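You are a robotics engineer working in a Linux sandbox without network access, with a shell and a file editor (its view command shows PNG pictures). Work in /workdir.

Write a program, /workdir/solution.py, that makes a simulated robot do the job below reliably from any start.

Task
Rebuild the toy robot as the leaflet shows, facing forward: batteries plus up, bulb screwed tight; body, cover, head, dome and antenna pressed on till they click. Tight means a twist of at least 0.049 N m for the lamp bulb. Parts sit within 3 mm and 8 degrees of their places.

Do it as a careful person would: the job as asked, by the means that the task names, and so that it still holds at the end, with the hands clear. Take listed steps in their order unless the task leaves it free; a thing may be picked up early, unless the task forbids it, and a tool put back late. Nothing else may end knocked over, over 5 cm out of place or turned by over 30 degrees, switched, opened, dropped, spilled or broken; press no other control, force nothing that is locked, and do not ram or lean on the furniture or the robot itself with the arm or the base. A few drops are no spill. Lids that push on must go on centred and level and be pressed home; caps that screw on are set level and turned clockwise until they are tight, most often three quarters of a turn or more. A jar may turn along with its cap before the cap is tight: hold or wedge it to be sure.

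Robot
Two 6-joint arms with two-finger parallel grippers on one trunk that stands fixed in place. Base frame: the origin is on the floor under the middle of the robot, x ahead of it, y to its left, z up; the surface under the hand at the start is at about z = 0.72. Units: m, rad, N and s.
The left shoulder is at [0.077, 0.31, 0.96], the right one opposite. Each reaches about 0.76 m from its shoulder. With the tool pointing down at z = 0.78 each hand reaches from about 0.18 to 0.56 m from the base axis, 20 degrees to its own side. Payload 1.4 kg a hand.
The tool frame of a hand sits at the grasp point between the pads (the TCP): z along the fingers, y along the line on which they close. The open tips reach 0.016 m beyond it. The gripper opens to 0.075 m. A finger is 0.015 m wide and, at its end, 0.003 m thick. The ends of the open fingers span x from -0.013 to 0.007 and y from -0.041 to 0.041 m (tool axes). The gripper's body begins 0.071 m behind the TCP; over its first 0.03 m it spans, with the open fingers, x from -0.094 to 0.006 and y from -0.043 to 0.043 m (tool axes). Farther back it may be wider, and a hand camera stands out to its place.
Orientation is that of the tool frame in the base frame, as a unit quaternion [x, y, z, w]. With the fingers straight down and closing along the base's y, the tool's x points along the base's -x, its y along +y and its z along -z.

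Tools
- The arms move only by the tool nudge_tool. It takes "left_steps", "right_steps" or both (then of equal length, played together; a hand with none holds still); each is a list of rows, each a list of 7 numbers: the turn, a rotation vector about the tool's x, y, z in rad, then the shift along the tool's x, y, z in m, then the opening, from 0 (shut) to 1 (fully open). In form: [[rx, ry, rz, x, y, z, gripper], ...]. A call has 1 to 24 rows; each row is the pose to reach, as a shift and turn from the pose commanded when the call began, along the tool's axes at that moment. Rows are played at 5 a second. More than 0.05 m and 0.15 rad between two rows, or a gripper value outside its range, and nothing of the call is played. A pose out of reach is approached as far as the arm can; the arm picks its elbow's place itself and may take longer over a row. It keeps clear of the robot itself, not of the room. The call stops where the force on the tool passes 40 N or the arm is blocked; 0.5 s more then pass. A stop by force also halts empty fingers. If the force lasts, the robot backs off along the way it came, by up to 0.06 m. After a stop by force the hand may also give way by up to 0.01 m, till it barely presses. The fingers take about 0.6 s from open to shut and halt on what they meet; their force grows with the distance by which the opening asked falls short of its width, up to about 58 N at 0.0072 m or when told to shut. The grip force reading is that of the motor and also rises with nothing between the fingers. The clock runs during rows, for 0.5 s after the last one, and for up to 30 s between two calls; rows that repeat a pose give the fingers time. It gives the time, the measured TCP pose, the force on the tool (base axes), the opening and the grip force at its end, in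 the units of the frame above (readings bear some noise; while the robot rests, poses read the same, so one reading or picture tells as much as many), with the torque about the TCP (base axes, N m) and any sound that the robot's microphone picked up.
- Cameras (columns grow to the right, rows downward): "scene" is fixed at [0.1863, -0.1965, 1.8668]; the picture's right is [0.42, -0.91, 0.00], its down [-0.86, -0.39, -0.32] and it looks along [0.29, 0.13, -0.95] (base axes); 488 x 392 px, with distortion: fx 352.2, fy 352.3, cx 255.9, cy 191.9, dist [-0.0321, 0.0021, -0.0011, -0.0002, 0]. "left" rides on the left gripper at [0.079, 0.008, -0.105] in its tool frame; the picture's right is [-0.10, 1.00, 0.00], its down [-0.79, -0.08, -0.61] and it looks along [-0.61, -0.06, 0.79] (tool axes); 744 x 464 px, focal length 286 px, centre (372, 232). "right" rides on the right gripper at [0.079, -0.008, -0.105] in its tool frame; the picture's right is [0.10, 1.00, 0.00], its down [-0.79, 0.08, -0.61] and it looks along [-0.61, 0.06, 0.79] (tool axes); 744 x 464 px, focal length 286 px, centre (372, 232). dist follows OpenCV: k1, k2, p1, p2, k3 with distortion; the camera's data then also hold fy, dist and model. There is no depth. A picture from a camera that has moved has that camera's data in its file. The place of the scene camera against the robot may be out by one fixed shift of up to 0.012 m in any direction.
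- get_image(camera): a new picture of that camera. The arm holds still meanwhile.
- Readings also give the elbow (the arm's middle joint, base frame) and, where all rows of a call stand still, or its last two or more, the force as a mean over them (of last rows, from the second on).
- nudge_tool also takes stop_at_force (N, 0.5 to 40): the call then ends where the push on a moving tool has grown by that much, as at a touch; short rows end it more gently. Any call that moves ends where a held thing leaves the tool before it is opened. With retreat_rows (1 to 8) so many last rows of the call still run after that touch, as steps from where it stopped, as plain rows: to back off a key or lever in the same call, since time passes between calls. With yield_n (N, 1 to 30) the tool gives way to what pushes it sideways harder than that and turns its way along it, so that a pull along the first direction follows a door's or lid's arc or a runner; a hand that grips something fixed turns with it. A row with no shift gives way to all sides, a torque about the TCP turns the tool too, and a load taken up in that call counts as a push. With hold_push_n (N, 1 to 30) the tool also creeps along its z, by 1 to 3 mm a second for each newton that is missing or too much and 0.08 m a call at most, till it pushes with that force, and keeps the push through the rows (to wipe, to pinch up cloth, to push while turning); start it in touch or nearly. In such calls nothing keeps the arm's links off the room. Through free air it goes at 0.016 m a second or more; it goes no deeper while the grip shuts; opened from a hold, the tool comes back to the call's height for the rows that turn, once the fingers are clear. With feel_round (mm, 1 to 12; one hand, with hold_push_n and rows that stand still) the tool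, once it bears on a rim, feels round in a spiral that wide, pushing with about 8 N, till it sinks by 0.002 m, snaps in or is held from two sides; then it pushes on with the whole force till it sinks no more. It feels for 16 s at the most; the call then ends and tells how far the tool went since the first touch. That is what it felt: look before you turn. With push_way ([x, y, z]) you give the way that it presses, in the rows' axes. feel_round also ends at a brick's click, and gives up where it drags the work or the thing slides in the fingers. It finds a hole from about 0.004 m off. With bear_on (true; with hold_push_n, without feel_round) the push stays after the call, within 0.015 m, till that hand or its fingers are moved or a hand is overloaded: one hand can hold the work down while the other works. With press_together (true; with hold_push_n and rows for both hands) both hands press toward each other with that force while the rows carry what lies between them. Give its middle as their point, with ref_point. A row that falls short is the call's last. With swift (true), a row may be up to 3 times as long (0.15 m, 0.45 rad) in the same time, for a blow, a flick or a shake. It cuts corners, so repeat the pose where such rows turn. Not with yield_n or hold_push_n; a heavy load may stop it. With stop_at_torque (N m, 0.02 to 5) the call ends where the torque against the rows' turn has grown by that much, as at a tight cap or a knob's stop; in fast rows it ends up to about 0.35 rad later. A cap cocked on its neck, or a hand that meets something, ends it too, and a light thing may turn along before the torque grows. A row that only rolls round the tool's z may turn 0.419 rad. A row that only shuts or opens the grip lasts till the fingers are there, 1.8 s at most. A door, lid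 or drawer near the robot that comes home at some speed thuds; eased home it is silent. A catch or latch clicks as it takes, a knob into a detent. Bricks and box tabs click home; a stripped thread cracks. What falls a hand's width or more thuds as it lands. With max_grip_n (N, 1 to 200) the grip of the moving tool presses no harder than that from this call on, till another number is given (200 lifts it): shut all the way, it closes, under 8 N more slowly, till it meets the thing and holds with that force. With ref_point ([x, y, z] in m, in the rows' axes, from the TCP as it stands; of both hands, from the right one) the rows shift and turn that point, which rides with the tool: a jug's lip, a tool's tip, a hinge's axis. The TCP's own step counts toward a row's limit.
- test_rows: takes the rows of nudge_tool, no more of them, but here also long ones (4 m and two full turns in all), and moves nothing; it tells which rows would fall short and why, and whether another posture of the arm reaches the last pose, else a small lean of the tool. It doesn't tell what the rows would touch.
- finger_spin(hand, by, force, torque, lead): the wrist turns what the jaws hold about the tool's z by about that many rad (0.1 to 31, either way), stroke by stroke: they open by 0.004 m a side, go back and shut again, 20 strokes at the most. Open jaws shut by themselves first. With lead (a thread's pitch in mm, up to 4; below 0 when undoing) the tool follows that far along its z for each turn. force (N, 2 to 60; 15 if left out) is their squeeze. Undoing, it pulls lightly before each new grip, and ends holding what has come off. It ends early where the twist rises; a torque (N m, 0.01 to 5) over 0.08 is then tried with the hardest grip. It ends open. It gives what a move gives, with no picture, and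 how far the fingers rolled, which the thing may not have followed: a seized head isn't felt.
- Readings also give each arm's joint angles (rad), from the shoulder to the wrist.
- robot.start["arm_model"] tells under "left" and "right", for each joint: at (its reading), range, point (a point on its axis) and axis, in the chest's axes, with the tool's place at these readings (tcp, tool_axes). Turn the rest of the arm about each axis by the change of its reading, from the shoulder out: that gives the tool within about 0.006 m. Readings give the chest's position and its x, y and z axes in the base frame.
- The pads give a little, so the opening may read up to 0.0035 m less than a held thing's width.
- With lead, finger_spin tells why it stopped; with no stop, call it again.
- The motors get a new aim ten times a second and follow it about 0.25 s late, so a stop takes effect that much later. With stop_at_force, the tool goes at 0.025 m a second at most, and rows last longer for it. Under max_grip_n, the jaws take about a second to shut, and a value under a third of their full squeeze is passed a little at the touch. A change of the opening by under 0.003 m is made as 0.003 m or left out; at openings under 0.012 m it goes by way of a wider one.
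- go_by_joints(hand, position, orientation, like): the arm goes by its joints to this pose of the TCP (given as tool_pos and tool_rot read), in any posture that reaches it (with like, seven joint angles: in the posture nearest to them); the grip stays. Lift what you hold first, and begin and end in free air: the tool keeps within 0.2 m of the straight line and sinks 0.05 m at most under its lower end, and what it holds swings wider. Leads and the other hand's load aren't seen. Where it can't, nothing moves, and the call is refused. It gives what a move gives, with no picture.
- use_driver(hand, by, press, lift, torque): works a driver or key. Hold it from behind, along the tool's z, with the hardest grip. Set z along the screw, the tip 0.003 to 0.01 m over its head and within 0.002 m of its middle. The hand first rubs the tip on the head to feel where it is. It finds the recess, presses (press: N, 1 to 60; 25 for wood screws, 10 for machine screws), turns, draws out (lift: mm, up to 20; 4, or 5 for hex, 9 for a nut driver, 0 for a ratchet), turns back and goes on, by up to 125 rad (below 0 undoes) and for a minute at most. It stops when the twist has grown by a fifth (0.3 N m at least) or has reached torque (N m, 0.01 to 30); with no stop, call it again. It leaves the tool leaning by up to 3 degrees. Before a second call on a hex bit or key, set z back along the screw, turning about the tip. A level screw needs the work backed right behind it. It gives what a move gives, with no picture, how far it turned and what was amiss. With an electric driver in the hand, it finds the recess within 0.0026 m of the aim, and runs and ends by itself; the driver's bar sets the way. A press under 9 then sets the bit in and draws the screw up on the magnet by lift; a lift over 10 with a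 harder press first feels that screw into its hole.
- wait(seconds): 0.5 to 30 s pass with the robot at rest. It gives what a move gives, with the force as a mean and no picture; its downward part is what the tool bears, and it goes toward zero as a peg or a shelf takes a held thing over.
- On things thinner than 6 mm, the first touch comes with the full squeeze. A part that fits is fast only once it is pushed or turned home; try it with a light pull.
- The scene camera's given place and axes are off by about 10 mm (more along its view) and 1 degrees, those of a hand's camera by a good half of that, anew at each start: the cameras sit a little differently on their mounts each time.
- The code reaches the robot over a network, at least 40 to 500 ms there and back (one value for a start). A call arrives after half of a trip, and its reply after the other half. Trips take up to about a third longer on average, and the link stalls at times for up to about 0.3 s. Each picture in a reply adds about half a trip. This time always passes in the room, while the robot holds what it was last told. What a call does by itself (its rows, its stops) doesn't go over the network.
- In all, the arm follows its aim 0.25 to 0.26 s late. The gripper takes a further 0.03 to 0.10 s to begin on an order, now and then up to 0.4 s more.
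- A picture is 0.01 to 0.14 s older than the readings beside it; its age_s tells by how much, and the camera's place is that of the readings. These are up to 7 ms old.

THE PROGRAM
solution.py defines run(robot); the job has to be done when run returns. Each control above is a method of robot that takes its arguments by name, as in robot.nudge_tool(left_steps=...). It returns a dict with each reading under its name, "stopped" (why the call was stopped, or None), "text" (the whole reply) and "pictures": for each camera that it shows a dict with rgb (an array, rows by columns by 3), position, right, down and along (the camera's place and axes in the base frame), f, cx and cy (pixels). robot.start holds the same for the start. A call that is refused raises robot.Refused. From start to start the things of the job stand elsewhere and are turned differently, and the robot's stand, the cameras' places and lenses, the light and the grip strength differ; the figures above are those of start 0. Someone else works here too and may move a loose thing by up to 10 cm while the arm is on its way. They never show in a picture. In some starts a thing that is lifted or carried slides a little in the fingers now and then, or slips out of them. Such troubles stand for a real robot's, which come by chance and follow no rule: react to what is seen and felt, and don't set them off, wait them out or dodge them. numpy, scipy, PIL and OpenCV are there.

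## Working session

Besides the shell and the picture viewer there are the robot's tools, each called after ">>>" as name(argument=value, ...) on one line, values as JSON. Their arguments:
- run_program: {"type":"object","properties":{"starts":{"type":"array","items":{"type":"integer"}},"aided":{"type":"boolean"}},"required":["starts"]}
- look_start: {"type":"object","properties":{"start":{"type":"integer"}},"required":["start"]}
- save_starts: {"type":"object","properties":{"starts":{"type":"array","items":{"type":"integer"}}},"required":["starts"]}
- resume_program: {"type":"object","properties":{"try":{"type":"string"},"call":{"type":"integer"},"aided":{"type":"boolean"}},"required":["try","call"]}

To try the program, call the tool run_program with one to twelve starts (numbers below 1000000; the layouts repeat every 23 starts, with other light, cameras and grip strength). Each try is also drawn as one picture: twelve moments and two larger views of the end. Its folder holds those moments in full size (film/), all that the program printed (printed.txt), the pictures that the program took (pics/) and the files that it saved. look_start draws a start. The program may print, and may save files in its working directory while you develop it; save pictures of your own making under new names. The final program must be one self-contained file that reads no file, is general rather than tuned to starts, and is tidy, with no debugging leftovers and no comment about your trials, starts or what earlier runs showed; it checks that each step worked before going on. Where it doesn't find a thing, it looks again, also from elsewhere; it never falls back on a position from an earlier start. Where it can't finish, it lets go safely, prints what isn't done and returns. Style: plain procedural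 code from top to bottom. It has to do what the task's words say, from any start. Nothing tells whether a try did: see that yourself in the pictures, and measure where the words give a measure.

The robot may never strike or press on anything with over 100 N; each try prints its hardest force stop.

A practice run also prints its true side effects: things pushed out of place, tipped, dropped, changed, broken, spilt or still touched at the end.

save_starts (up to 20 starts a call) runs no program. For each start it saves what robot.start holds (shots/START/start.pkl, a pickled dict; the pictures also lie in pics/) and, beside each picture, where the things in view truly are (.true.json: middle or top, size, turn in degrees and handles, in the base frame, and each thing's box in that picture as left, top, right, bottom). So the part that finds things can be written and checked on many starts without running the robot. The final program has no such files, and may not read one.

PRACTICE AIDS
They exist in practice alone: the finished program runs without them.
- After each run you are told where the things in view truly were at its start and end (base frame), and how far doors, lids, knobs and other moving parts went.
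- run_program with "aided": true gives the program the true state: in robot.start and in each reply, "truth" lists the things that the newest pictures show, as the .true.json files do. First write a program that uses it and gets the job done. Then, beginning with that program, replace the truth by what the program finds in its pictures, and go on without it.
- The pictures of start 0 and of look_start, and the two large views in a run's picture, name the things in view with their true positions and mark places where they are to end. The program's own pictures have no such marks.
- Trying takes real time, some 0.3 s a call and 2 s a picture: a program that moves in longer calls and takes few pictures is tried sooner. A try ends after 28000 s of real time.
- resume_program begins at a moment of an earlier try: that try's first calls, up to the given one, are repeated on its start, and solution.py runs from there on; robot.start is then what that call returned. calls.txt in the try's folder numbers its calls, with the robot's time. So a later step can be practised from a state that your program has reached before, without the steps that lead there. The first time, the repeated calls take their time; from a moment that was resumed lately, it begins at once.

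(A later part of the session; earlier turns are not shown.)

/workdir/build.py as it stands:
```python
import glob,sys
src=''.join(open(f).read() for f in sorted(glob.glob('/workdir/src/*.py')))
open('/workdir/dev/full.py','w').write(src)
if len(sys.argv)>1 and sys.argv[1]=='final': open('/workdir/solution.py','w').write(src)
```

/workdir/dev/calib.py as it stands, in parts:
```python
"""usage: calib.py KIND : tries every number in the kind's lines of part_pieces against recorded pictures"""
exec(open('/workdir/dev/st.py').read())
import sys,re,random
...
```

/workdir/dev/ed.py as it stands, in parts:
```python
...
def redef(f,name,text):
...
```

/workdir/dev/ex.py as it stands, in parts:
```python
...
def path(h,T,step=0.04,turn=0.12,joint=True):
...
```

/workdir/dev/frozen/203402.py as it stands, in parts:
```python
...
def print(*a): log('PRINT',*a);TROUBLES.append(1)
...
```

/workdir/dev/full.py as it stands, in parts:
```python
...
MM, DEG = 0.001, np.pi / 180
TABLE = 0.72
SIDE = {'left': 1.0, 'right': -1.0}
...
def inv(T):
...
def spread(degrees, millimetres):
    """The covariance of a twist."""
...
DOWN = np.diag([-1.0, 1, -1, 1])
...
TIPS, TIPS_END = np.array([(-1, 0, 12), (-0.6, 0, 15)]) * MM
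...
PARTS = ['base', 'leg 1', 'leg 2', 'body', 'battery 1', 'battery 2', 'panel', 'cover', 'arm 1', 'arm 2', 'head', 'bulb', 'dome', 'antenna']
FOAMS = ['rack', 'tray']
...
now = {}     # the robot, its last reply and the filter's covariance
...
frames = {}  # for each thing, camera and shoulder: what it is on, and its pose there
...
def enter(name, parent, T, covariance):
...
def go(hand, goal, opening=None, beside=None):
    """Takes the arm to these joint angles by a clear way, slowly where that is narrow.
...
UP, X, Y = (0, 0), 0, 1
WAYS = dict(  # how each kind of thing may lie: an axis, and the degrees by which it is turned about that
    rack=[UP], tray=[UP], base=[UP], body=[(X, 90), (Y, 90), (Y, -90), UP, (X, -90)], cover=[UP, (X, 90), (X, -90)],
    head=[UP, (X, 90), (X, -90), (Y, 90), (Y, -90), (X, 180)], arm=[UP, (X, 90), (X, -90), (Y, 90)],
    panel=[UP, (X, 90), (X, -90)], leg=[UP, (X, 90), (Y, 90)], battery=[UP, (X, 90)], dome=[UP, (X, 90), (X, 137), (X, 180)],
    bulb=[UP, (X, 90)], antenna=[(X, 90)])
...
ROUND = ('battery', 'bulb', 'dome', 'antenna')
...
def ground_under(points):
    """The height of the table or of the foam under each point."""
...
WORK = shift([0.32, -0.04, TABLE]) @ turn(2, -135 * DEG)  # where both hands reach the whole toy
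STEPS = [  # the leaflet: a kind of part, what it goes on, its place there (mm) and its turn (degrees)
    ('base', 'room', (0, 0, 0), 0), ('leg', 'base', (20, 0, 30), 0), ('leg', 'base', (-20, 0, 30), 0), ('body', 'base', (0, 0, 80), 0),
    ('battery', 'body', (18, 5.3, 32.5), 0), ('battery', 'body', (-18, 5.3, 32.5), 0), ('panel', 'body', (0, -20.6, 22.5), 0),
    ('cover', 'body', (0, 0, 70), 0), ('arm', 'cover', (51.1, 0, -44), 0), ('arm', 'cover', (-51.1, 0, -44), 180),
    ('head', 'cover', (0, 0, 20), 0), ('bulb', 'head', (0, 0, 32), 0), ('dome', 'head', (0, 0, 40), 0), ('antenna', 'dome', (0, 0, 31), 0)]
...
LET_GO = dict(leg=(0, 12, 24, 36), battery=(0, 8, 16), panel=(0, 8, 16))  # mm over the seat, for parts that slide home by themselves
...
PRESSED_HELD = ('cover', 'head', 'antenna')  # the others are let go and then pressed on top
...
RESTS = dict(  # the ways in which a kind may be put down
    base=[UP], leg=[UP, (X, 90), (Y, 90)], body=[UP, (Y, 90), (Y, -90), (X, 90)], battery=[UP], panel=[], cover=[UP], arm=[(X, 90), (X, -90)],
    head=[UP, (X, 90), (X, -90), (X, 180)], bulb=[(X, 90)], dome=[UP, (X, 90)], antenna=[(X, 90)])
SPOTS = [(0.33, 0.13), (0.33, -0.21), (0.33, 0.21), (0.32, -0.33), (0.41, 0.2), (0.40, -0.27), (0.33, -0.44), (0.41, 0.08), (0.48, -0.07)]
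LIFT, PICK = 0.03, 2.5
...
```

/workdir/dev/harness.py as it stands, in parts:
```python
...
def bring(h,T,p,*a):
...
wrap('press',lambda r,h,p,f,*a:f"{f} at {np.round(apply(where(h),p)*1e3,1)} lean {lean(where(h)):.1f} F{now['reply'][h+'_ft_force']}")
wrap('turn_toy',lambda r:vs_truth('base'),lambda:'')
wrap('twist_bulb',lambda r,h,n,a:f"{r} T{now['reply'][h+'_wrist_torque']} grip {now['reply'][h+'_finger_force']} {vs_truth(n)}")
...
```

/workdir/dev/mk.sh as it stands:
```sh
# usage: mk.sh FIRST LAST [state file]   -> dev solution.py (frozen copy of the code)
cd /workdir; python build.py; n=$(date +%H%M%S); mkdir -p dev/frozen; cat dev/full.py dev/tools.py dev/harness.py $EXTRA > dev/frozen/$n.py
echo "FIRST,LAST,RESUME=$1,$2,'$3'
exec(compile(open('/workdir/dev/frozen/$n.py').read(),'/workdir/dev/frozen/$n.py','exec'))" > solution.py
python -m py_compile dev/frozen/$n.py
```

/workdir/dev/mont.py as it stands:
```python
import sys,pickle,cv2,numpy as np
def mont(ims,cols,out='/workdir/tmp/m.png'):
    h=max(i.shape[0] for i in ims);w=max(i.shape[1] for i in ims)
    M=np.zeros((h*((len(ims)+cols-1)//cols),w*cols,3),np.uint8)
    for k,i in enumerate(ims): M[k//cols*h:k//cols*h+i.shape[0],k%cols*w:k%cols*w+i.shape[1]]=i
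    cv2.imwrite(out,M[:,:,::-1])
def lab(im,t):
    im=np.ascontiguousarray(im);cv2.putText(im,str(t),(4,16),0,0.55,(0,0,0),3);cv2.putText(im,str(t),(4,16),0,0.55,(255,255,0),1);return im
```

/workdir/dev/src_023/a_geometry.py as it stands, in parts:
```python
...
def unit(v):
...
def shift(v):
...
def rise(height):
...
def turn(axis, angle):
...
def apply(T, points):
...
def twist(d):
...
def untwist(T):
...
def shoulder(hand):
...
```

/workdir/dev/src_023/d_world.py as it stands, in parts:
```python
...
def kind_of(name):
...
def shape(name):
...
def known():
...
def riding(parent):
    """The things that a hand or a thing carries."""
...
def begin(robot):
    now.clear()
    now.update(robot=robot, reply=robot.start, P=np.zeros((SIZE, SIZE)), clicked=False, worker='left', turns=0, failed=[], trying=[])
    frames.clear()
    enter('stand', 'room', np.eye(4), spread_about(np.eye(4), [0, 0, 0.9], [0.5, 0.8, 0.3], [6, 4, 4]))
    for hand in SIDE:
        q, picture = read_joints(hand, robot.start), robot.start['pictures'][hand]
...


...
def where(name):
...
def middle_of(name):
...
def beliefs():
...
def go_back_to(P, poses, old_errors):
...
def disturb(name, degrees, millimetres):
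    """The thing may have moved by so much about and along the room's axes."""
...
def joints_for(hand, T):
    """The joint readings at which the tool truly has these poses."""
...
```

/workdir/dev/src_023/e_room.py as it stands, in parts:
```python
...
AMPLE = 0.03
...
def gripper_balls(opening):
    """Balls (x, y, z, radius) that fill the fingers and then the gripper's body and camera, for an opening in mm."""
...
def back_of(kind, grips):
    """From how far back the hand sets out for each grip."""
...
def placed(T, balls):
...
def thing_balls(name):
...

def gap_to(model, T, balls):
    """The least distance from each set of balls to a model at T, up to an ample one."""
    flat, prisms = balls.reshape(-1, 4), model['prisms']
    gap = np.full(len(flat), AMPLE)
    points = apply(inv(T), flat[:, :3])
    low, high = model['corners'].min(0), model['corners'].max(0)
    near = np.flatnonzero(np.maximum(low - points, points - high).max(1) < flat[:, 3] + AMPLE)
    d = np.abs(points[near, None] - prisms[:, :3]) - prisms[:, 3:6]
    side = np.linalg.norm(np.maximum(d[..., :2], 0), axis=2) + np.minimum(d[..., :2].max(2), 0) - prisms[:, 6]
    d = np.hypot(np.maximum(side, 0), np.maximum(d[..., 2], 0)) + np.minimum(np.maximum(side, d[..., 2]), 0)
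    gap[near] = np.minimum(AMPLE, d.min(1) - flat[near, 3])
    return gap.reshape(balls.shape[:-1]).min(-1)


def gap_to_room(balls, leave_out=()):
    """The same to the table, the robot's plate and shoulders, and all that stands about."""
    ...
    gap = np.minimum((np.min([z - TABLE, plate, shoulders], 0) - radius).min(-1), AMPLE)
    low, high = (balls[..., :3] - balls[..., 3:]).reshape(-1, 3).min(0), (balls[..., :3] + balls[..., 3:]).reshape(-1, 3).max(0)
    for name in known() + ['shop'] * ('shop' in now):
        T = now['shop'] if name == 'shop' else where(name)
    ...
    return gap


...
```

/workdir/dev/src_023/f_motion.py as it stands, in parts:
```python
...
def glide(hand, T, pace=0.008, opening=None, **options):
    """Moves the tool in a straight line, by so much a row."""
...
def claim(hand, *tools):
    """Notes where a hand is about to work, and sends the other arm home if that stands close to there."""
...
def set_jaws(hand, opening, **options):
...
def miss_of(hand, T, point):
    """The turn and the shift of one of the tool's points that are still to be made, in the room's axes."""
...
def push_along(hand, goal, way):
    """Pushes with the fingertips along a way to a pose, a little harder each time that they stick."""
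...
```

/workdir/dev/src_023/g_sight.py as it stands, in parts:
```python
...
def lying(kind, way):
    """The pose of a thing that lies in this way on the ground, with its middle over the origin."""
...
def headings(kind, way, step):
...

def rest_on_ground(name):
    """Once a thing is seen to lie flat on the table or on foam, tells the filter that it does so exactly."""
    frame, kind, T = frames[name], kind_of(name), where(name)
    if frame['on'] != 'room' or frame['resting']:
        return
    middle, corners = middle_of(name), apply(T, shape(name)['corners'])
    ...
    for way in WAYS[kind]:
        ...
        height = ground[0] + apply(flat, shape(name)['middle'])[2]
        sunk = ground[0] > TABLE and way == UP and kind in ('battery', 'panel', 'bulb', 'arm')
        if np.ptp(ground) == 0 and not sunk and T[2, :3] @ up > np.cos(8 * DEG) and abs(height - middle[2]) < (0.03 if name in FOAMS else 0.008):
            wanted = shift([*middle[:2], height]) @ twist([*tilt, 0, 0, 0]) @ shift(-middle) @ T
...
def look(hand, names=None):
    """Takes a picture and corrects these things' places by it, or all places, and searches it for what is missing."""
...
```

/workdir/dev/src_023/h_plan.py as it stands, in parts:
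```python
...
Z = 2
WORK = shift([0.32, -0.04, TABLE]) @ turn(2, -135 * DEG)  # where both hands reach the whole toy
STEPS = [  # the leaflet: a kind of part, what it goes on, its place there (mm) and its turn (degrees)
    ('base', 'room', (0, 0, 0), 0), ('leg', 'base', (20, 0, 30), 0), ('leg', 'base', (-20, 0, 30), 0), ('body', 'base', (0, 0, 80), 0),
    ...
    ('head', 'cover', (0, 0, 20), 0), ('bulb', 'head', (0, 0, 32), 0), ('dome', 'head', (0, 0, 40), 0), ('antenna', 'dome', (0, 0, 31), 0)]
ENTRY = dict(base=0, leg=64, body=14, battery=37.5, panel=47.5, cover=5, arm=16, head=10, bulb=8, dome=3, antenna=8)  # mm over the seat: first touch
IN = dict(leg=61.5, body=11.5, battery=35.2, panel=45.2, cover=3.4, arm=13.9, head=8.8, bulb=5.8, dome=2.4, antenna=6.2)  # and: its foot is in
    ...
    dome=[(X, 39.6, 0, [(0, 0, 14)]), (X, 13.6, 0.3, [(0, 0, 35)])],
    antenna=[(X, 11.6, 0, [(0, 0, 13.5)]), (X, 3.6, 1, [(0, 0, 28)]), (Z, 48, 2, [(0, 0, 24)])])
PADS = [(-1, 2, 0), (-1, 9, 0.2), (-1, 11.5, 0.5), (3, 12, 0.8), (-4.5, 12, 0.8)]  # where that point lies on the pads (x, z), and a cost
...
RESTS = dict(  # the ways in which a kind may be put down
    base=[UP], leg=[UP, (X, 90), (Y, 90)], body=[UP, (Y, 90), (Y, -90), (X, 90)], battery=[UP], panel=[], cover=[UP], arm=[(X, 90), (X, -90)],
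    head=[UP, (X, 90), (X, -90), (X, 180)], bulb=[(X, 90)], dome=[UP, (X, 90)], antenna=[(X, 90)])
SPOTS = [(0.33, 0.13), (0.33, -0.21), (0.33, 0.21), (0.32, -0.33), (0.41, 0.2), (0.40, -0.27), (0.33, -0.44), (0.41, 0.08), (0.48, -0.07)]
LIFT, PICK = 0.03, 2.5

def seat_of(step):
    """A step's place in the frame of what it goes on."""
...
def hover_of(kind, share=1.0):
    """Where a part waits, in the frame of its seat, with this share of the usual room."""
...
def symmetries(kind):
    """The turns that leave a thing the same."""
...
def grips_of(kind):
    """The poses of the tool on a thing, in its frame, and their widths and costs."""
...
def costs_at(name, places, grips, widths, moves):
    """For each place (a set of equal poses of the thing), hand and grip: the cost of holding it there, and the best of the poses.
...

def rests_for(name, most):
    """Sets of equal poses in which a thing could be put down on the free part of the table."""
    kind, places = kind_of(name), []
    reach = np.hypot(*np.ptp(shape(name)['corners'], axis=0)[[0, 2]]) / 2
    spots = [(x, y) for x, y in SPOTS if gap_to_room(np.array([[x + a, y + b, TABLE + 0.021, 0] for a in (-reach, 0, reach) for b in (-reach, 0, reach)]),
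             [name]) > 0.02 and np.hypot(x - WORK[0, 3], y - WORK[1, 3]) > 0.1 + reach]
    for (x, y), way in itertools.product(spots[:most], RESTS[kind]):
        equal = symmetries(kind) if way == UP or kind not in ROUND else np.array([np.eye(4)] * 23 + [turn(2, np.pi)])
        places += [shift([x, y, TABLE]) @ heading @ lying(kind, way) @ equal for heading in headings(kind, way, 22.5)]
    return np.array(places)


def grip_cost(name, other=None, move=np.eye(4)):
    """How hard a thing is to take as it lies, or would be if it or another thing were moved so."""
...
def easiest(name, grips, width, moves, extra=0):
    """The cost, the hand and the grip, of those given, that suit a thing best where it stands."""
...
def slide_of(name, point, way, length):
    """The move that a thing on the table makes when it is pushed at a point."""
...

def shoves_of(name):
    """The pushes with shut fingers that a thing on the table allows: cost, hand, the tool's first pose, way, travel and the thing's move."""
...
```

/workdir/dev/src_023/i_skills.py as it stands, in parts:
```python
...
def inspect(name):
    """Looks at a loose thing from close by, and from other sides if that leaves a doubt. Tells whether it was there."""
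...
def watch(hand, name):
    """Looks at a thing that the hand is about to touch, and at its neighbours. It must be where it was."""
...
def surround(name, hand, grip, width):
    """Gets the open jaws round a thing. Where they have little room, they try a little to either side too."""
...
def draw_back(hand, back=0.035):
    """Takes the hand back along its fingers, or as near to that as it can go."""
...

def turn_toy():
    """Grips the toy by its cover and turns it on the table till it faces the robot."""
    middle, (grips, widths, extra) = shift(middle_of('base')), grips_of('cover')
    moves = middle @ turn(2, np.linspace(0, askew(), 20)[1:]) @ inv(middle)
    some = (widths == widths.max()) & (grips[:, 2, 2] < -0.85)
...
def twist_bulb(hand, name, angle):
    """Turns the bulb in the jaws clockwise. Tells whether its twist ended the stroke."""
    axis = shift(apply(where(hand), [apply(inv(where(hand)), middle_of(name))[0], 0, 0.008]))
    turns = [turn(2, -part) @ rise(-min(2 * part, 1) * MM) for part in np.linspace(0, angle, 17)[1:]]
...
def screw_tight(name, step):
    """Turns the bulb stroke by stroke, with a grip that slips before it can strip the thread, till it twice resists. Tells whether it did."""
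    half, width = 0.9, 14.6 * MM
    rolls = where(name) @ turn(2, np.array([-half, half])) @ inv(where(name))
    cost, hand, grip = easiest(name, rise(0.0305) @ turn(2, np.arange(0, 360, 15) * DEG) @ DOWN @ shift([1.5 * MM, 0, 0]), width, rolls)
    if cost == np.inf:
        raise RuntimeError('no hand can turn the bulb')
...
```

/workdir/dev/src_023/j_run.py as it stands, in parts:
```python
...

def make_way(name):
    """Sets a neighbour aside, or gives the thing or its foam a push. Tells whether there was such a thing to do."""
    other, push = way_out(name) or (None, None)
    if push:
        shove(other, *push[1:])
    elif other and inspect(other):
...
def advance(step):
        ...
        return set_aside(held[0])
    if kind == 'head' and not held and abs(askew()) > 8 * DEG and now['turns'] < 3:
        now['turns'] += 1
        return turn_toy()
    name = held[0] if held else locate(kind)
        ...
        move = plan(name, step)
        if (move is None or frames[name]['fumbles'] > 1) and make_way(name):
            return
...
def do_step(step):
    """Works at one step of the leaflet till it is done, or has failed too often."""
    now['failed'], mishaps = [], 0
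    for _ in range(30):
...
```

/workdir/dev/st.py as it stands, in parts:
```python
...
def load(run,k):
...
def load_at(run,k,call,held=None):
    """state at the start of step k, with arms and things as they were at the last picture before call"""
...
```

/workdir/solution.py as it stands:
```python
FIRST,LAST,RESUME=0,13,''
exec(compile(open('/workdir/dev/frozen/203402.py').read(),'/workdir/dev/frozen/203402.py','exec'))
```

```bash
cd /workdir; cat > tmp/e.py <<'E'
import sys; sys.path.insert(0,'/workdir/dev'); from ed import *
sub('h',"""    antenna=[(X, 11.6, 0, [(0, 0, 13.5)]), (X, 3.6, 1, [(0, 0, 28)]), (Z, 48, 2, [(0, 0, 24)])])""",
"""    antenna=[(X, 11.6, 0, [(0, 0, 13.5)]), (X, 3.6, 1, [(0, 0, 28)]), (Z, 48, 2, [(0, 0, 24)])],
    rack=[(X, 22, 0, [(x, 65, z) for x in (-75, 30) for z in (60, 75)])])""")
sub('h',"""body=[UP, (Y, 90), (Y, -90), (X, 90)], battery=[UP], panel=[], cover=[UP], arm=[(X, 90), (X, -90)],
    head=[UP, (X, 90), (X, -90), (X, 180)],""","""body=WAYS['body'], battery=WAYS['battery'], panel=[(X, 90), (X, -90)], cover=WAYS['cover'],
    arm=[(X, 90), (X, -90)], head=WAYS['head'],""")
sub('h',"""SPOTS = [(0.33, 0.13), (0.33, -0.21), (0.33, 0.21), (0.32, -0.33), (0.41, 0.2), (0.40, -0.27), (0.33, -0.44), (0.41, 0.08), (0.48, -0.07)]
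""","""SPOTS = [(0.33, 0.13), (0.33, -0.21), (0.33, 0.21), (0.32, -0.33), (0.41, 0.2), (0.40, -0.27), (0.33, -0.44), (0.41, 0.08), (0.48, -0.07),
         (0.3, 0.17), (0.3, -0.26), (0.3, 0.24), (0.3, -0.39), (0.48, -0.02), (0.3, -0.5)]
""")
sub('h',"""WORK = shift([0.32, -0.04, TABLE]) @ turn(2, -135 * DEG)  # where both hands reach the whole toy
""","""WORK = shift([0.32, -0.04, TABLE]) @ turn(2, -135 * DEG)  # where both hands reach the toy
""")
sub('h',"""ENTRY = dict(""","""HEADINGS = {STEPS[9]: -165 * DEG, STEPS[10]: -90 * DEG}  # the toy is turned to bring its far shoulder in reach, and then to face the robot
ENTRY = dict(""")
redef('h','rests_for','''
def rests_for(name, most):
    """Sets of equal poses in which a thing could be put down on the free part of the table."""
    kind, places, reach = kind_of(name), [], np.hypot(*np.ptp(shape(name)['corners'], axis=0)[[0, 2]]) / 2
    balls = np.array([[(x, y, TABLE + 0.008, reach)] for x, y in SPOTS])
    about = [(other, where(other)) for other in known() if other != name] + [('base', WORK), ('shop', now.get('shop', rise(2.0)))]
    gaps = np.min([gap_to(shape(other), T, balls) for other, T in about], 0)
    for k, way in itertools.product(np.argsort(-gaps, kind='stable')[:min(most, np.sum(gaps > 0.01))], RESTS[kind]):
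        equal = symmetries(kind) if way == UP or kind not in ROUND else np.array([np.eye(4)] * 23 + [turn(2, np.pi)])
        places += [shift([*SPOTS[k], TABLE]) @ heading @ lying(kind, way) @ equal for heading in headings(kind, way, 22.5)]
    return np.array(places)
''')
redef('h','grip_cost','''
def carried(name):
    """A thing and, if it is a foam, all that lies on it."""
    return [other for other in riding('room') if other == name or (name in FOAMS and np.all(
        np.abs(apply(inv(where(name)), middle_of(other))[:2]) < [0.1, 0.095]))]


def grip_cost(name, onward=0, others=(), move=np.eye(4)):
    """How hard a thing is to take and bring on as it lies, or would be if it or others were moved so."""
    (grips, widths, extra), before = grips_of(kind_of(name)), beliefs()
    for other in others:
        frames[other]['pose'] = move @ frames[other]['pose']
    cost = costs_at(name, (where(name) @ symmetries(kind_of(name)))[None], grips, widths, [rise(LIFT)])[0] + extra + onward
    go_back_to(*before)
    return cost.min()
''')
redef('h','lies_on','')
redef('h','shoves_of','''
def handles_of(name):
    """Where a thing can be pushed with shut fingers or pulled by a post: the point, the way, how far, poses for the tool, and the grip's width."""
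    corners = apply(where(name), shape(name)['corners'])
    height = TABLE + 0.007 if name in FOAMS else max(TABLE + 0.007, 0.6 * corners[:, 2].min() + 0.4 * corners[:, 2].max())
    ring = np.c_[cv2.boxPoints(cv2.minAreaRect(np.float32(corners[:, :2] / MM))) * MM, np.full(4, height)]
    tools = turn(2, np.arange(12) * 30 * DEG)[:, None, None] @ turn(1, np.pi - np.array([0, 20, 35, 48, 60]) * DEG)[:, None] \\
        @ turn(2, np.arange(4) * 90 * DEG) @ shift(-TIPS_END)
    shares, lengths = ([0.35, 0.5, 0.65], [0.022]) if name in FOAMS else ([0.14, 0.5, 0.86], [0.02, 0.04])
    for (a, b), share, length in itertools.product(zip(ring, np.roll(ring, 1, 0)), shares, lengths):
        point, way = a + share * (b - a), unit(ring.mean(0) - (a + b) / 2)
        starts = inv(where(name)) @ shift(point - 0.012 * way) @ tools.reshape(-1, 4, 4)
        yield point, way, length, starts[gap_to(shape(name), np.eye(4), placed(starts, gripper_balls(0))) > 4 * MM], -7 * MM
    for x, angle in itertools.product((-0.075, 0.03), (-50, 0, 50)) if name == 'rack' else []:
        grips, widths, _ = grips_of(name)
        yield apply(where(name), np.array([x, 0.065, 0.07])), -turn(2, angle * DEG)[:3, 0], 0.035, grips[grips[:, 0, 3] * x > 0], widths[0]


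def shoves_of(name):
    """The shoves that a thing on the table allows. Other loose parts may be pushed along, at a cost."""
    balls, raised = placed(where(name), thing_balls(name)), apply(where(name), shape(name)['corners'])[:, 2].min() > TABLE + 0.008
    neighbours = [other for other in known() if other not in carried(name) and not (other in FOAMS and raised)]
    for point, way, length, grips, width in handles_of(name):
        move = slide_of(name, point, way, length)
        met = [other for other in neighbours
               if gap_to(shape(other), where(other), placed(move, balls)) < min(gap_to(shape(other), where(other), balls), 0.004) - 0.003]
        strays = np.linalg.norm(apply(move, middle_of(name)) - middle_of(name) + frames[name].get('shoved', 0)) > 0.04
        if len(grips) and not any(other in FOAMS or 'step' in frames[other] for other in met) and not (name in FOAMS and strays):
            cost, hand, grip = easiest(name, grips, width, [shift(way * (length + 0.008))])
            travel = length + max(gap_to(shape(name), np.eye(4), placed(grip, gripper_balls(0))), 0)
            if cost < np.inf:
                yield dict(cost=0.4 * cost + 4 * len(met), hand=hand, grip=grip, width=width, way=way, travel=travel, move=move)
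''')
redef('h','way_out','''
def way_out(name, step):
    """The best way to a thing that is hard to grip: another part to set aside, or a thing and a shove for it. None if nothing helps."""
    near = [other for other in riding('room') if other != name and 'step' not in frames[other]
            and np.linalg.norm(middle_of(other) - middle_of(name)) < 0.13 + shape(other)['radius']]
    cost_if = functools.partial(grip_cost, name, onward_costs(name, step, *grips_of(kind_of(name)), np.inf)[0])
    ways = [(cost_if() - 0.5, None)]
    for other in near:
        gone = cost_if([other], rise(1.0))
        if other in FOAMS and (gone < ways[0][0] - 0.5 or name in carried(other)):
            ways += [(min(cost_if(carried(other), shove['move']), gone + 20 + hardship(name, other, shove['move'])) + shove['cost'], (other, shove))
                     for shove in shoves_of(other)]
        elif gone < ways[0][0] - 0.5 and RESTS[kind_of(other)]:
            ways += [(gone + 0.4 * grip_cost(other), (other, None))]
    ways += [(min(cost_if([name], shove['move']), 20 + hardship(name, name, shove['move'])) + shove['cost'] + 1, (name, shove)) for shove in shoves_of(name)]
    return min(ways, key=lambda way: way[0])[1]
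''')
sub('h','''def way_out(name, step):''','''def hardship(name, other, move):
    """A rough cost for a thing that still cannot be gripped when it or another has moved: it is better near a shoulder, and in the open."""
    T = move @ where(name) if name in carried(other) else where(name)
    far = min(np.linalg.norm(apply(T, shape(name)['middle']) - shoulder(hand)) for hand in SIDE)
    return 30 * far - 100 * gap_to_room(placed(rise(0.02) @ (T if other == name else inv(move) @ T), thing_balls(name)), [name])


def way_out(name, step):''')
redef('h','plan','''
def onward_costs(name, step, grips, widths, extra, start):
    """For each hand and grip: the cost of the rest of the way, the pose in which to leave the thing next, and whether that is over its seat."""
    kind, direct, targets = kind_of(name), np.full((2, len(grips)), np.inf), np.zeros((2, len(grips), 4, 4))
    for height in np.multiply(LET_GO.get(kind, [0]), MM) if step else []:
        seat = where(step[1]) @ seat_of(step)
        places = seat @ rise(height) @ symmetries(kind)
        hover = seat @ hover_of(kind, 0.45 if frames[name]['on'] in SIDE else 1) @ rise(-height) @ inv(seat)
        cost, best = (a[0] for a in costs_at(name, places[None], grips, widths, [hover]))
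        cost = cost + 20 * height + 1.2 * (kind in PRESSED_HELD) * ((places[best] @ grips)[..., 2, 2] > -np.cos(32 * DEG))
        targets[cost < direct], direct = places[best][cost < direct], np.minimum(cost, direct)
    value, places = direct, rests_for(name, 5) if (start + direct).min() > PICK + 2 else []
    if len(places):
        cost, best = costs_at(name, places, grips, widths, [rise(LIFT)])
        onward = np.zeros(len(places))
        for _ in range(4 if step else 0):
            onward = PICK + (cost + extra + value).min((1, 2))
            value = np.minimum(value, (cost + onward[:, None, None]).min(0))
        via = cost + onward[:, None, None]
        value, stop = np.minimum(direct, via.min(0)), via.argmin(0)
        targets[value < direct] = places[stop, np.take_along_axis(best, stop[None], 0)[0]][value < direct]
    return value, targets, value == direct


def plan(name, step):
    """The next move toward a step's seat (with no step: out of the way), or None if there is none.

    It gives the cost, the hand, the grip and its width, and the pose in which to leave the thing: either on the table or over its seat.
    """
    kind, holder = kind_of(name), frames[name]['on']
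    grips, widths, extra = grips_of(kind)
    if holder in SIDE:
        grips, widths, extra = np.r_[grips, [inv(frames[name]['pose'])]], np.r_[widths, frames[name]['width']], np.r_[extra, np.inf]
        start, turned = np.full((2, len(grips)), np.inf), np.zeros((2, len(grips)), int)
        start[list(SIDE).index(holder), -1] = 0
    else:
        start, turned = (a[0] for a in costs_at(name, (where(name) @ symmetries(kind))[None], grips, widths, [rise(LIFT)]))
        start = start + extra
    if start.min() == np.inf:
        return None
    value, targets, last = onward_costs(name, step, grips, widths, extra, start)
    h, g = np.unravel_index(np.argmin(start + value), start.shape)
    if start[h, g] + value[h, g] < np.inf:
        return dict(cost=start[h, g] + value[h, g], hand=list(SIDE)[h], grip=grips[g], width=widths[g], turn=symmetries(kind)[turned[h, g]],
                    target=targets[h, g], last=last[h, g])
''')
redef('i','shove','''
def shove(name, hand, grip, width, way, travel, move, **_):
    """Pushes a thing along the table with the shut fingers, or pulls it in a grip."""
    if width > 0:
        surround(name, hand, grip, width)
        set_jaws(hand, 0, max_grip_n=25)
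    else:
        claim(hand, where(name) @ grip, shift(way * travel) @ where(name) @ grip)
        go(hand, joints_for(hand, where(name) @ grip @ rise(-back_of(kind_of(name), grip))), 0)
        watch(hand, name)
        bring(hand, where(name) @ grip, TIPS_END, 4, 1.8, 2)
    start, middle = where(name) @ grip, middle_of(name)
    push_along(hand, shift(way * (travel + 2 * MM)) @ start, way)
    share = np.clip(miss_of(hand, start, TIPS_END)[3:] @ -way / travel, 0, 1)
    move = shift(middle) @ twist(share * untwist(shift(-middle) @ move @ shift(middle))) @ shift(-middle)
    frames[name]['shoved'] = frames[name].get('shoved', 0) + apply(move, middle) - middle
    for other in carried(name):
        frames[other].update(pose=move @ frames[other]['pose'], resting=False, fumbles=0)
        disturb(other, [2, 2, 7], [7, 7, 2])
    if width > 0:
        set_jaws(hand, width + 0.018)
    else:
        glide(hand, shift(-0.008 * way) @ where(hand), 0.005)
    draw_back(hand, 0.05)
    look(hand)
    inspect(name)
''')
sub('j','''def make_way(name):''','''def make_way(name, step):''')
sub('j','''gives the thing or its foam a push.''','''gives the thing or a foam a shove.''')
sub('j','''way_out(name) or''','''way_out(name, step) or''')
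sub('j','''shove(other, *push[1:])''','''shove(other, **push)''')
sub('j','''and make_way(name):''','''and make_way(name, step):''')
sub('j','''    if kind == 'head' and not held and abs(askew()) > 8 * DEG and now['turns'] < 3:
        now['turns'] += 1
        return turn_toy()''','''    if step in HEADINGS and not held and abs(askew(HEADINGS[step])) > 8 * DEG and now['turns'] < 3:
        now['turns'] += 1
        return turn_toy(askew(HEADINGS[step]))''')
sub('j',"""    now['failed'], mishaps = [], 0""","""    now['failed'], now['turns'], mishaps = [], 0, 0""")
sub('d',"worker='left', turns=0, ","worker='left', ")
redef('i','askew','''
def askew(heading):
    """The turn (rad) that would give the toy this heading."""
    return untwist(turn(2, heading) @ inv(where('base')))[2]
''')
sub('i','''def turn_toy():
    """Grips the toy by its cover and turns it on the table till it faces the robot."""''','''def turn_toy(angle):
    """Grips the toy by its cover and turns it on the table."""''')
sub('i',"np.linspace(0, askew(), 20)[1:]","np.linspace(0, angle, 20)[1:]")
sub('i',"""shift(apply(where(hand), [apply(inv(where(hand)), middle_of(name))[0], 0, 0.008]))""","""shift(apply(where(hand), apply(inv(where(hand)), middle_of(name)) * [1, 0, 1]))""")
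sub('i',"""    half, width = 0.9, 14.6 * MM
    rolls = where(name) @ turn(2, np.array([-half, half])) @ inv(where(name))
    cost, hand, grip = easiest(name, rise(0.0305) @ turn(2, np.arange(0, 360, 15) * DEG) @ DOWN @ shift([1.5 * MM, 0, 0]), width, rolls)
""","""    half, width, leans = 0.9, 14.6 * MM, np.array([0, 6, -6, 12, -12]) * DEG
    rolls = where(name) @ turn(2, np.array([-half, half])) @ inv(where(name))
    grips = rise(0.0195) @ turn(2, np.arange(0, 360, 15) * DEG)[:, None] @ turn(1, np.pi + leans) @ shift([1.5 * MM, 0, -0.011])
    cost, hand, grip = easiest(name, grips.reshape(-1, 4, 4), width, rolls, np.tile(6 * np.abs(leans), 24))
""")
E
python tmp/e.py; sed -i "s/wrap('turn_toy',lambda r:vs_truth('base'),lambda:'')/wrap('turn_toy',lambda r,a:vs_truth('base'),lambda a:round(a\/DEG))/; s/^wrap('way_out'.*/wrap('way_out',lambda r,n,s:r and f\"{n} -> {r[0]} \"+(f\"{r[1]['hand']} w{r[1]['width']*1e3:.0f} way {np.round(r[1]['way'],2)} travel {r[1]['travel']*1e3:.0f} cost {r[1]['cost']:.1f}\" if r[1] else 'aside'))/; s/^wrap('shove'.*/wrap('shove',lambda r,n,**a:vs_truth(n),lambda n,**a:n+' '+vs_truth(n))/" dev/harness.py; python build.py; grep -n lies_on src/*
```

```text
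(no output)
```

```bash
cd /workdir; export OMP_NUM_THREADS=1 OPENBLAS_NUM_THREADS=1; cat > dev/t_plan.py <<'E'
"""[ONLY=kinds DX= DROP=n SEED=] t_plan.py layouts...  offline planner; DROP puts the part at random"""
exec(compile(open('/workdir/dev/full.py').read(),'/workdir/dev/full.py','exec'));exec(open('/workdir/dev/tools.py').read());exec(open('/workdir/dev/layout.py').read())
def lean(T): return np.degrees(np.arccos(-T[2,2]))
only=os.environ.get('ONLY');DROP=int(os.environ.get('DROP',0));ch=np.random.default_rng(int(os.environ.get('SEED',0)))
def solve(n,step):
    o='';p=plan(n,step)
    for k in range(5):
        if p: break
        w=way_out(n,step)
        if not w: break
        if w[1]:
            s=w[1];m=middle_of(w[0]);frames[w[0]]['shoved']=frames[w[0]].get('shoved',0)+apply(s['move'],m)-m
            for x in carried(w[0]): frames[x]['pose']=s['move']@where(x)
            o+=f"{'PULL' if s['width']>0 else 'PUSH'} {w[0]} {np.round(s['way'][:2],1)} c{s['cost']:.1f} "
        else:
            p=plan(w[0],None);o+=f"PARK {w[0]} "
            if p: frames[w[0]]['pose']=p['target']
        p=plan(n,step)
    if not p: return o+'NONE'
    o+=f"{p['cost']:.1f}"
    for k in range(6):
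        o+=f" {p['hand'][0]}{p['width']*1e3:.0f}:{lean(where(n)@p['turn']@p['grip']):.0f}>{lean(p['target']@p['grip']):.0f}"
        if p['last']: break
        frames[n]['pose']=p['target'];p=plan(n,step)
        if not p: return o+' LOST'
    return o
def drop(n):
    kind=kind_of(n)
    while True:
        way=WAYS[kind][ch.integers(len(WAYS[kind]))]
        if (way==UP and kind in('panel','arm','bulb')) or (kind=='arm' and way==(Y,90)): continue
        x,y=ch.uniform(.27,.6),ch.uniform(-.42,.26);yaw=ch.uniform(0,360)
        T=shift([x,y,0])@turn(2,yaw*DEG)@lying(kind,way);g=ground_under(apply(T,shape(n)['corners']))
        if np.ptp(g): continue
        T=rise(g[0])@T
        if min(gap_to(shape(o),where(o),placed(rise(.002)@T,thing_balls(n))) for o in known() if o!=n)>0.001: frames[n]['pose']=T;return f'{way} {x:.3f} {y:.3f} {yaw:.0f} z{g[0]:.3f}'
if __name__=='__main__':
  for s in map(int,sys.argv[1:]):
    load(s);[frames[n].update(pose=shift([float(os.environ.get('DX',0)),0,0])@where(n)) for n in known()];t0=time.process_time();out=[];done=set()
    for step in STEPS:
        if step in HEADINGS:
            m=shift(middle_of('base'));M=m@turn(2,askew(HEADINGS[step]))@inv(m)
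            for x in done: frames[x]['pose']=M@where(x)
        names=sorted([n for n in known() if kind_of(n)==step[0] and n not in done],key=lambda n:middle_of(n)[0])
        if not names: n=[p for p in PARTS if kind_of(p)==step[0] and p not in frames][0];enter(n,'room',np.eye(4),spread(1,1));out.append('-')
        else:
            n=names[0]
            if not only or step[0] in only:
                for k in range(DROP):
                    b=beliefs();d=drop(n);print(s,n,d,'|',solve(n,step),flush=True);go_back_to(*b);[frames[x].pop('shoved',0) for x in known()]
                if not DROP: out.append(f'{step[0][:4]} {solve(n,step)}')
        done.add(n);frames[n]['step']=step;frames[n]['pose']=where(step[1])@seat_of(step)
    print(s,'cpu%.0f'%(time.process_time()-t0),' | '.join(out),flush=True)
E
cat > tmp/a.py <<'E'
exec(open('dev/st.py').read());src=open('dev/t_plan.py').read();exec(src[src.index('def solve'):src.index('def drop')])
for run,k,call,name in (('023_start45',11,658,'bulb'),('023_start37',3,177,'body'),('023_start56',3,202,'body'),('023_start58',9,494,'arm 2')):
    load_at(run,k,call);t=time.process_time();print(run,solve(name,STEPS[k]),time.process_time()-t,flush=True)
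E
python tmp/a.py
```

```text
023_start45 PULL rack [-0.6  0.8] c0.1 9.4 r29:30>8 r15:8>82 111.22945286599999
023_start37 6.7 l70:60>30 l53:60>30 10.744162724000006
023_start56 9.2 r70:15>15 r70:38>52 l53:45>45 20.694657538
023_start58 PUSH arm 2 [1. 0.] c0.1 3.3 r18:44>45 8.38666209600001
```

```bash
cd /workdir; export OMP_NUM_THREADS=1 OPENBLAS_NUM_THREADS=1; cat > tmp/e.py <<'E'
import sys; sys.path.insert(0,'/workdir/dev'); from ed import *
sub('g','''def rest_on_ground(name):''','''def is_sunk(name):
    """Whether a thing may be standing in a hole of a foam, or on a post."""
    return kind_of(name) in ('battery', 'panel', 'bulb', 'arm') and where(name)[2, 2] > 0.9 and ground_under(middle_of(name)[None])[0] > TABLE


def rest_on_ground(name):''')
sub('g',"""    if frame['on'] != 'room' or frame['resting']:
        return""","""    if frame['on'] != 'room' or frame['resting'] or is_sunk(name):
        return""")
sub('g',"""        sunk = ground[0] > TABLE and way == UP and kind in ('battery', 'panel', 'bulb', 'arm')
        if np.ptp(ground) == 0 and not sunk and""","""        if np.ptp(ground) == 0 and""")
sub('h',"""    for point, way, length, grips, width in handles_of(name):""","""    for point, way, length, grips, width in [] if is_sunk(name) else handles_of(name):""")
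E
python tmp/e.py; python build.py; tail -qn1 runs/023_start*/printed.txt; (DROP=2 SEED=1 timeout 560 python dev/t_plan.py 1 3 5 > tmp/d1.txt 2>&1 &) ; DROP=2 SEED=2 timeout 560 python dev/t_plan.py 2 4 6 > tmp/d2.txt 2>&1; cat tmp/d1.txt tmp/d2.txt | wc -l;  cat tmp/d1.txt tmp/d2.txt | grep -e NONE -e LOST -e PU -e PARK -e Error -e cpu
```

```text
bas26 leg43 leg47 bod96 bat50 bat46 pan40 cov46 arm43 arm42 hea61 bul239***** dom59 ant94 cpu331 mem409
bas24 leg50 leg44 bod94 bat42 bat40 pan42 cov48 arm42 arm!80************ cpu167 mem411
bas25 leg46 leg48* bod!37************ cpu57 mem207
bas39 leg49 leg41 bod122* bat43 bat41 pan53* cov44 arm40 arm!83************ cpu159 mem413
bas25 leg48 leg67 bod148* bat44 bat43 pan42 cov42 arm43* arm!61************ cpu174 mem424
bas26 leg46 leg50* bod90 bat41 bat43 pan40 cov40 arm45 arm49 hea62 bul169 dom63 ant62 cpu338 mem426
bas26 leg48 leg40 bod159* bat41 bat46 pan42 cov44 arm44 arm44 hea60 bul!57************ cpu158 mem423
bas24 leg45 leg68 bod95 bat44 bat73* pan40 cov46 arm40 arm45 hea132 bul156 dom81 ant78 cpu353 mem423
bas28 leg46 leg37 bod188 bat44 bat52 pan38 cov51 arm37 arm42 hea63 bul182 dom81 ant64 cpu348 mem418
bas24 leg44 leg47 bod!85************ cpu163 mem206
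bas24 leg46 leg41 bod86 bat41 bat42 pan42 cov57 arm57 arm!83************ cpu161 mem408
bas25 leg50 leg86 bod87 bat40 bat40 pan40 cov45 arm44* arm46 hea92 bul136 dom79 ant100 cpu283 mem416
101
1 panel (0, -90) 0.333 0.126 69 z0.720 | PUSH panel [-0.9  0.4] c0.0 PUSH panel [-0.9  0.4] c0.0 PUSH panel [-0.9  0.4] c0.0 PUSH panel [0.4 0.9] c0.0 PUSH panel [-0.4  0.9] c0.1 NONE
1 panel (0, -90) 0.297 0.162 310 z0.720 | PUSH panel [-0.6  0.8] c0.0 PUSH panel [-0.6  0.8] c0.0 PUSH panel [-0.6  0.8] c0.0 PUSH panel [-0.6  0.8] c0.1 PUSH panel [0. 1.] c0.1 NONE
1 arm 1 (0, 90) 0.488 -0.253 277 z0.720 | PUSH rack [1. 0.] c0.0 3.9 r40:45>45
1 cpu412 
3 panel (0, -90) 0.447 -0.113 345 z0.720 | PUSH panel [-1.   0.3] c0.0 PUSH panel [-1.   0.3] c0.0 PUSH panel [ 0.5 -0.8] c0.0 PUSH panel [0.2 1. ] c0.0 PUSH panel [ 0.2 -1. ] c0.0 NONE
3 panel (0, 90) 0.277 -0.340 130 z0.720 | PUSH panel [-0.6  0.8] c0.0 PUSH panel [-0.8 -0.6] c0.0 PUSH panel [ 0.1 -1. ] c0.0 PUSH panel [0.2 1. ] c0.0 PUSH panel [-0.1  1. ] c0.1 NONE
3 cover (0, 90) 0.365 -0.354 267 z0.720 | PUSH cover [ 1.  -0.1] c0.0 3.9 r12:52>38
2 panel (0, -90) 0.307 -0.406 300 z0.720 | PUSH panel [-0.5  0.9] c0.0 PUSH panel [-0.9 -0.5] c0.0 PUSH panel [-1.   0.1] c0.0 PUSH panel [0.1 1. ] c0.1 PUSH panel [0.1 1. ] c0.0 NONE
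2 panel (0, 90) 0.460 -0.000 182 z0.720 | PUSH panel [-1. -0.] c0.1 PUSH panel [-0.7  0.7] c0.0 PUSH panel [-0.7  0.7] c0.0 PUSH panel [-0.7  0.7] c0.0 PUSH panel [-0.7  0.7] c0.0 NONE
2 cpu432 
4 panel (0, 90) 0.346 -0.376 61 z0.720 | PUSH panel [-0.9  0.5] c0.0 PUSH panel [-0.9  0.5] c0.0 PUSH panel [-0.9  0.5] c0.0 PUSH panel [-0.9  0.5] c0.0 PUSH panel [-0.1  1. ] c0.1 NONE
4 panel (0, 90) 0.388 -0.360 54 z0.720 | PUSH panel [-0.8  0.6] c0.0 PUSH panel [-0.8  0.6] c0.0 PUSH panel [-0.8  0.6] c0.0 PUSH panel [-0.8  0.6] c0.0 PUSH panel [-0.8  0.6] c0.0 NONE
```

```bash
cd /workdir; export OMP_NUM_THREADS=1 OPENBLAS_NUM_THREADS=1; tail -3 tmp/mem.txt; sort -k2 -n tmp/mem.txt | head -2; sort -k2 -n tmp/mem.txt | tail -2; cat > tmp/e.py <<'E'
import sys; sys.path.insert(0,'/workdir/dev'); from ed import *
sub('h',"""np.linalg.norm(apply(move, middle_of(name)) - middle_of(name) + frames[name].get('shoved', 0)) > 0.04""","""np.linalg.norm(apply(move, middle_of(name)) - frames[name].get('origin', middle_of(name))) > 0.037""")
sub('i',"""    frames[name]['shoved'] = frames[name].get('shoved', 0) + apply(move, middle) - middle
""","""    frames[name].setdefault('origin', middle)
""")
s=open('/workdir/dev/t_plan.py').read()
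s=s.replace("frames[w[0]]['shoved']=frames[w[0]].get('shoved',0)+apply(s['move'],m)-m","frames[w[0]].setdefault('origin',m)").replace("pop('shoved',0)","pop('origin',0)")
open('/workdir/dev/t_plan.py','w').write(s)
E
python tmp/e.py; python build.py
cat > tmp/a.py <<'E'
exec(open('dev/st.py').read());src=open('dev/t_plan.py').read();exec(src[src.index('def solve'):src.index('def drop')])
import cProfile,pstats,resource
load_at('023_start45',11,658)
cProfile.run("print(solve('bulb',STEPS[11]))",'tmp/prof');pstats.Stats('tmp/prof').sort_stats('cumtime').print_stats(14);print(resource.getrusage(0).ru_maxrss/1e3)
E
python tmp/a.py | cut -c1-140 | grep -v '^$'
```

```text
22:03:09 Mem: 3984 442 3451 13 340 3541 1.47 1.12 1.01 2/132 13260
22:03:39 Mem: 3984 370 3516 13 348 3614 1.29 1.11 1.01 2/130 13316
22:04:09 Mem: 3984 358 3530 13 346 3626 0.78 1.00 0.97 1/126 13389
18:56:00 Mem: 3984 387 3486 13 346 3597 0.57 1.36 0.94 6/131 7709
18:56:31 Mem: 3984 345 3528 13 346 3639 0.35 1.23 0.90 1/126 7719
22:03:39 Mem: 3984 370 3516 13 348 3614 1.29 1.11 1.01 2/130 13316
22:04:09 Mem: 3984 358 3530 13 346 3626 0.78 1.00 0.97 1/126 13389
PULL rack [-0.6  0.8] c0.1 9.4 r29:30>8 r15:8>82
Sat Dec 26 22:06:26 2026    tmp/prof
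         3252307 function calls (3206445 primitive calls) in 129.317 seconds
   Ordered by: cumulative time
   List reduced from 323 to 14 due to restriction <14>
   ncalls  tottime  percall  cumtime  percall filename:lineno(function)
        1    0.000    0.000  129.317  129.317 {built-in method builtins.exec}
        1    0.000    0.000  129.317  129.317 <string>:1(<module>)
        1    0.000    0.000  129.317  129.317 <string>:1(solve)
       55    1.380    0.025  128.477    2.336 /workdir/dev/full.py:1632(costs_at)
        3    0.005    0.002  122.399   40.800 /workdir/dev/full.py:1768(onward_costs)
     1146    5.301    0.005  115.196    0.101 /workdir/dev/full.py:833(gap_to_room)
    12300   26.928    0.002   98.918    0.008 /workdir/dev/full.py:819(gap_to)
   122094   67.451    0.001   67.451    0.001 {method 'reduce' of 'numpy.ufunc' objects}
        1    0.000    0.000   65.699   65.699 /workdir/dev/full.py:1751(way_out)
        3    0.000    0.000   63.618   21.206 /workdir/dev/full.py:1791(plan)
    39294    0.080    0.000   58.762    0.001 {method 'max' of 'numpy.ndarray' objects}
    33461   12.490    0.000   12.490    0.000 /workdir/dev/full.py:62(apply)
    41575    0.061    0.000    6.831    0.000 {method 'min' of 'numpy.ndarray' objects}
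202.188
```

```bash
cd /workdir; export OMP_NUM_THREADS=1 OPENBLAS_NUM_THREADS=1; awk '{print $4}' tmp/mem.txt | sort -n | tail -2; grep -n "gap_to" src/e_room.py | head -3; cat > tmp/e.py <<'E'
import sys; sys.path.insert(0,'/workdir/dev'); from ed import *
redef('e','gap_to','''
def gap_to(model, T, balls):
    """The least distance from each set of balls to a model at T, up to an ample one."""
    flat, prisms = balls.reshape(-1, 4), model['prisms'].T[..., None]
    points, gap = T[:3, :3].T @ flat[:, :3].T + inv(T)[:3, 3:], np.full(len(flat), AMPLE)
    low, high = model['corners'].min(0)[:, None], model['corners'].max(0)[:, None]
    near = np.flatnonzero(np.abs(points - (low + high) / 2).__isub__((high - low) / 2).max(0) < flat[:, 3] + AMPLE)
    x, y, z = np.abs(points[:, None, near] - prisms[:3]) - prisms[3:6]
    side = np.sqrt(np.maximum(x, 0) ** 2 + np.maximum(y, 0) ** 2) + np.minimum(np.maximum(x, y), 0) - prisms[6]
    distance = np.sqrt(np.maximum(side, 0) ** 2 + np.maximum(z, 0) ** 2) + np.minimum(np.maximum(side, z), 0)
    gap[near] = np.minimum(AMPLE, distance.min(0) - flat[near, 3])
    return gap.reshape(balls.shape[:-1]).min(-1)
'''.replace("np.abs(points - (low + high) / 2).__isub__((high - low) / 2).max(0)","np.maximum(low - points, points - high).max(0)"))
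sub('e',"""    low, high = (balls[..., :3] - balls[..., 3:]).reshape(-1, 3).min(0), (balls[..., :3] + balls[..., 3:]).reshape(-1, 3).max(0)
""","""    low, high = np.array([((along - radius).min(), (along + radius).max()) for along in (x, y, z)]).T
""")
E
python tmp/e.py; python build.py; python tmp/a.py | cut -c1-140 | grep -v '^$' | head -14
```

```text
2313
2319
66:def gap_to(model, T, balls):
80:def gap_to_room(balls, leave_out=()):
91:            gap = np.minimum(gap, gap_to(shape(name), T, balls))
PULL rack [-0.6  0.8] c0.1 9.4 r29:30>8 r15:8>82
Sat Dec 26 22:20:44 2026    tmp/prof
         3117313 function calls (3071451 primitive calls) in 26.405 seconds
   Ordered by: cumulative time
   List reduced from 323 to 14 due to restriction <14>
   ncalls  tottime  percall  cumtime  percall filename:lineno(function)
        1    0.000    0.000   26.405   26.405 {built-in method builtins.exec}
        1    0.000    0.000   26.405   26.405 <string>:1(<module>)
        1    0.000    0.000   26.405   26.405 <string>:1(solve)
       55    0.813    0.015   26.117    0.475 /workdir/dev/full.py:1631(costs_at)
        3    0.003    0.001   24.352    8.117 /workdir/dev/full.py:1767(onward_costs)
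     1146    2.087    0.002   17.355    0.015 /workdir/dev/full.py:832(gap_to_room)
    12300   10.802    0.001   13.571    0.001 /workdir/dev/full.py:819(gap_to)
        1    0.000    0.000   13.294   13.294 /workdir/dev/full.py:1750(way_out)
```

```bash
cd /workdir; export OMP_NUM_THREADS=1 OPENBLAS_NUM_THREADS=1
bash dev/mk.sh 0 13; cp dev/full.py tmp/full_bg.py; sed 's#/workdir/dev/full.py#/workdir/tmp/full_bg.py#g' dev/t_plan.py > tmp/t_bg.py; (ERR=1 SEED=5 setsid nohup nice -n 19 python tmp/t_bg.py $(seq 0 22) $(seq 0 22) $(seq 0 22) > tmp/bg1.txt 2>&1 &); sleep 1; echo ok
```

```text
ok
```

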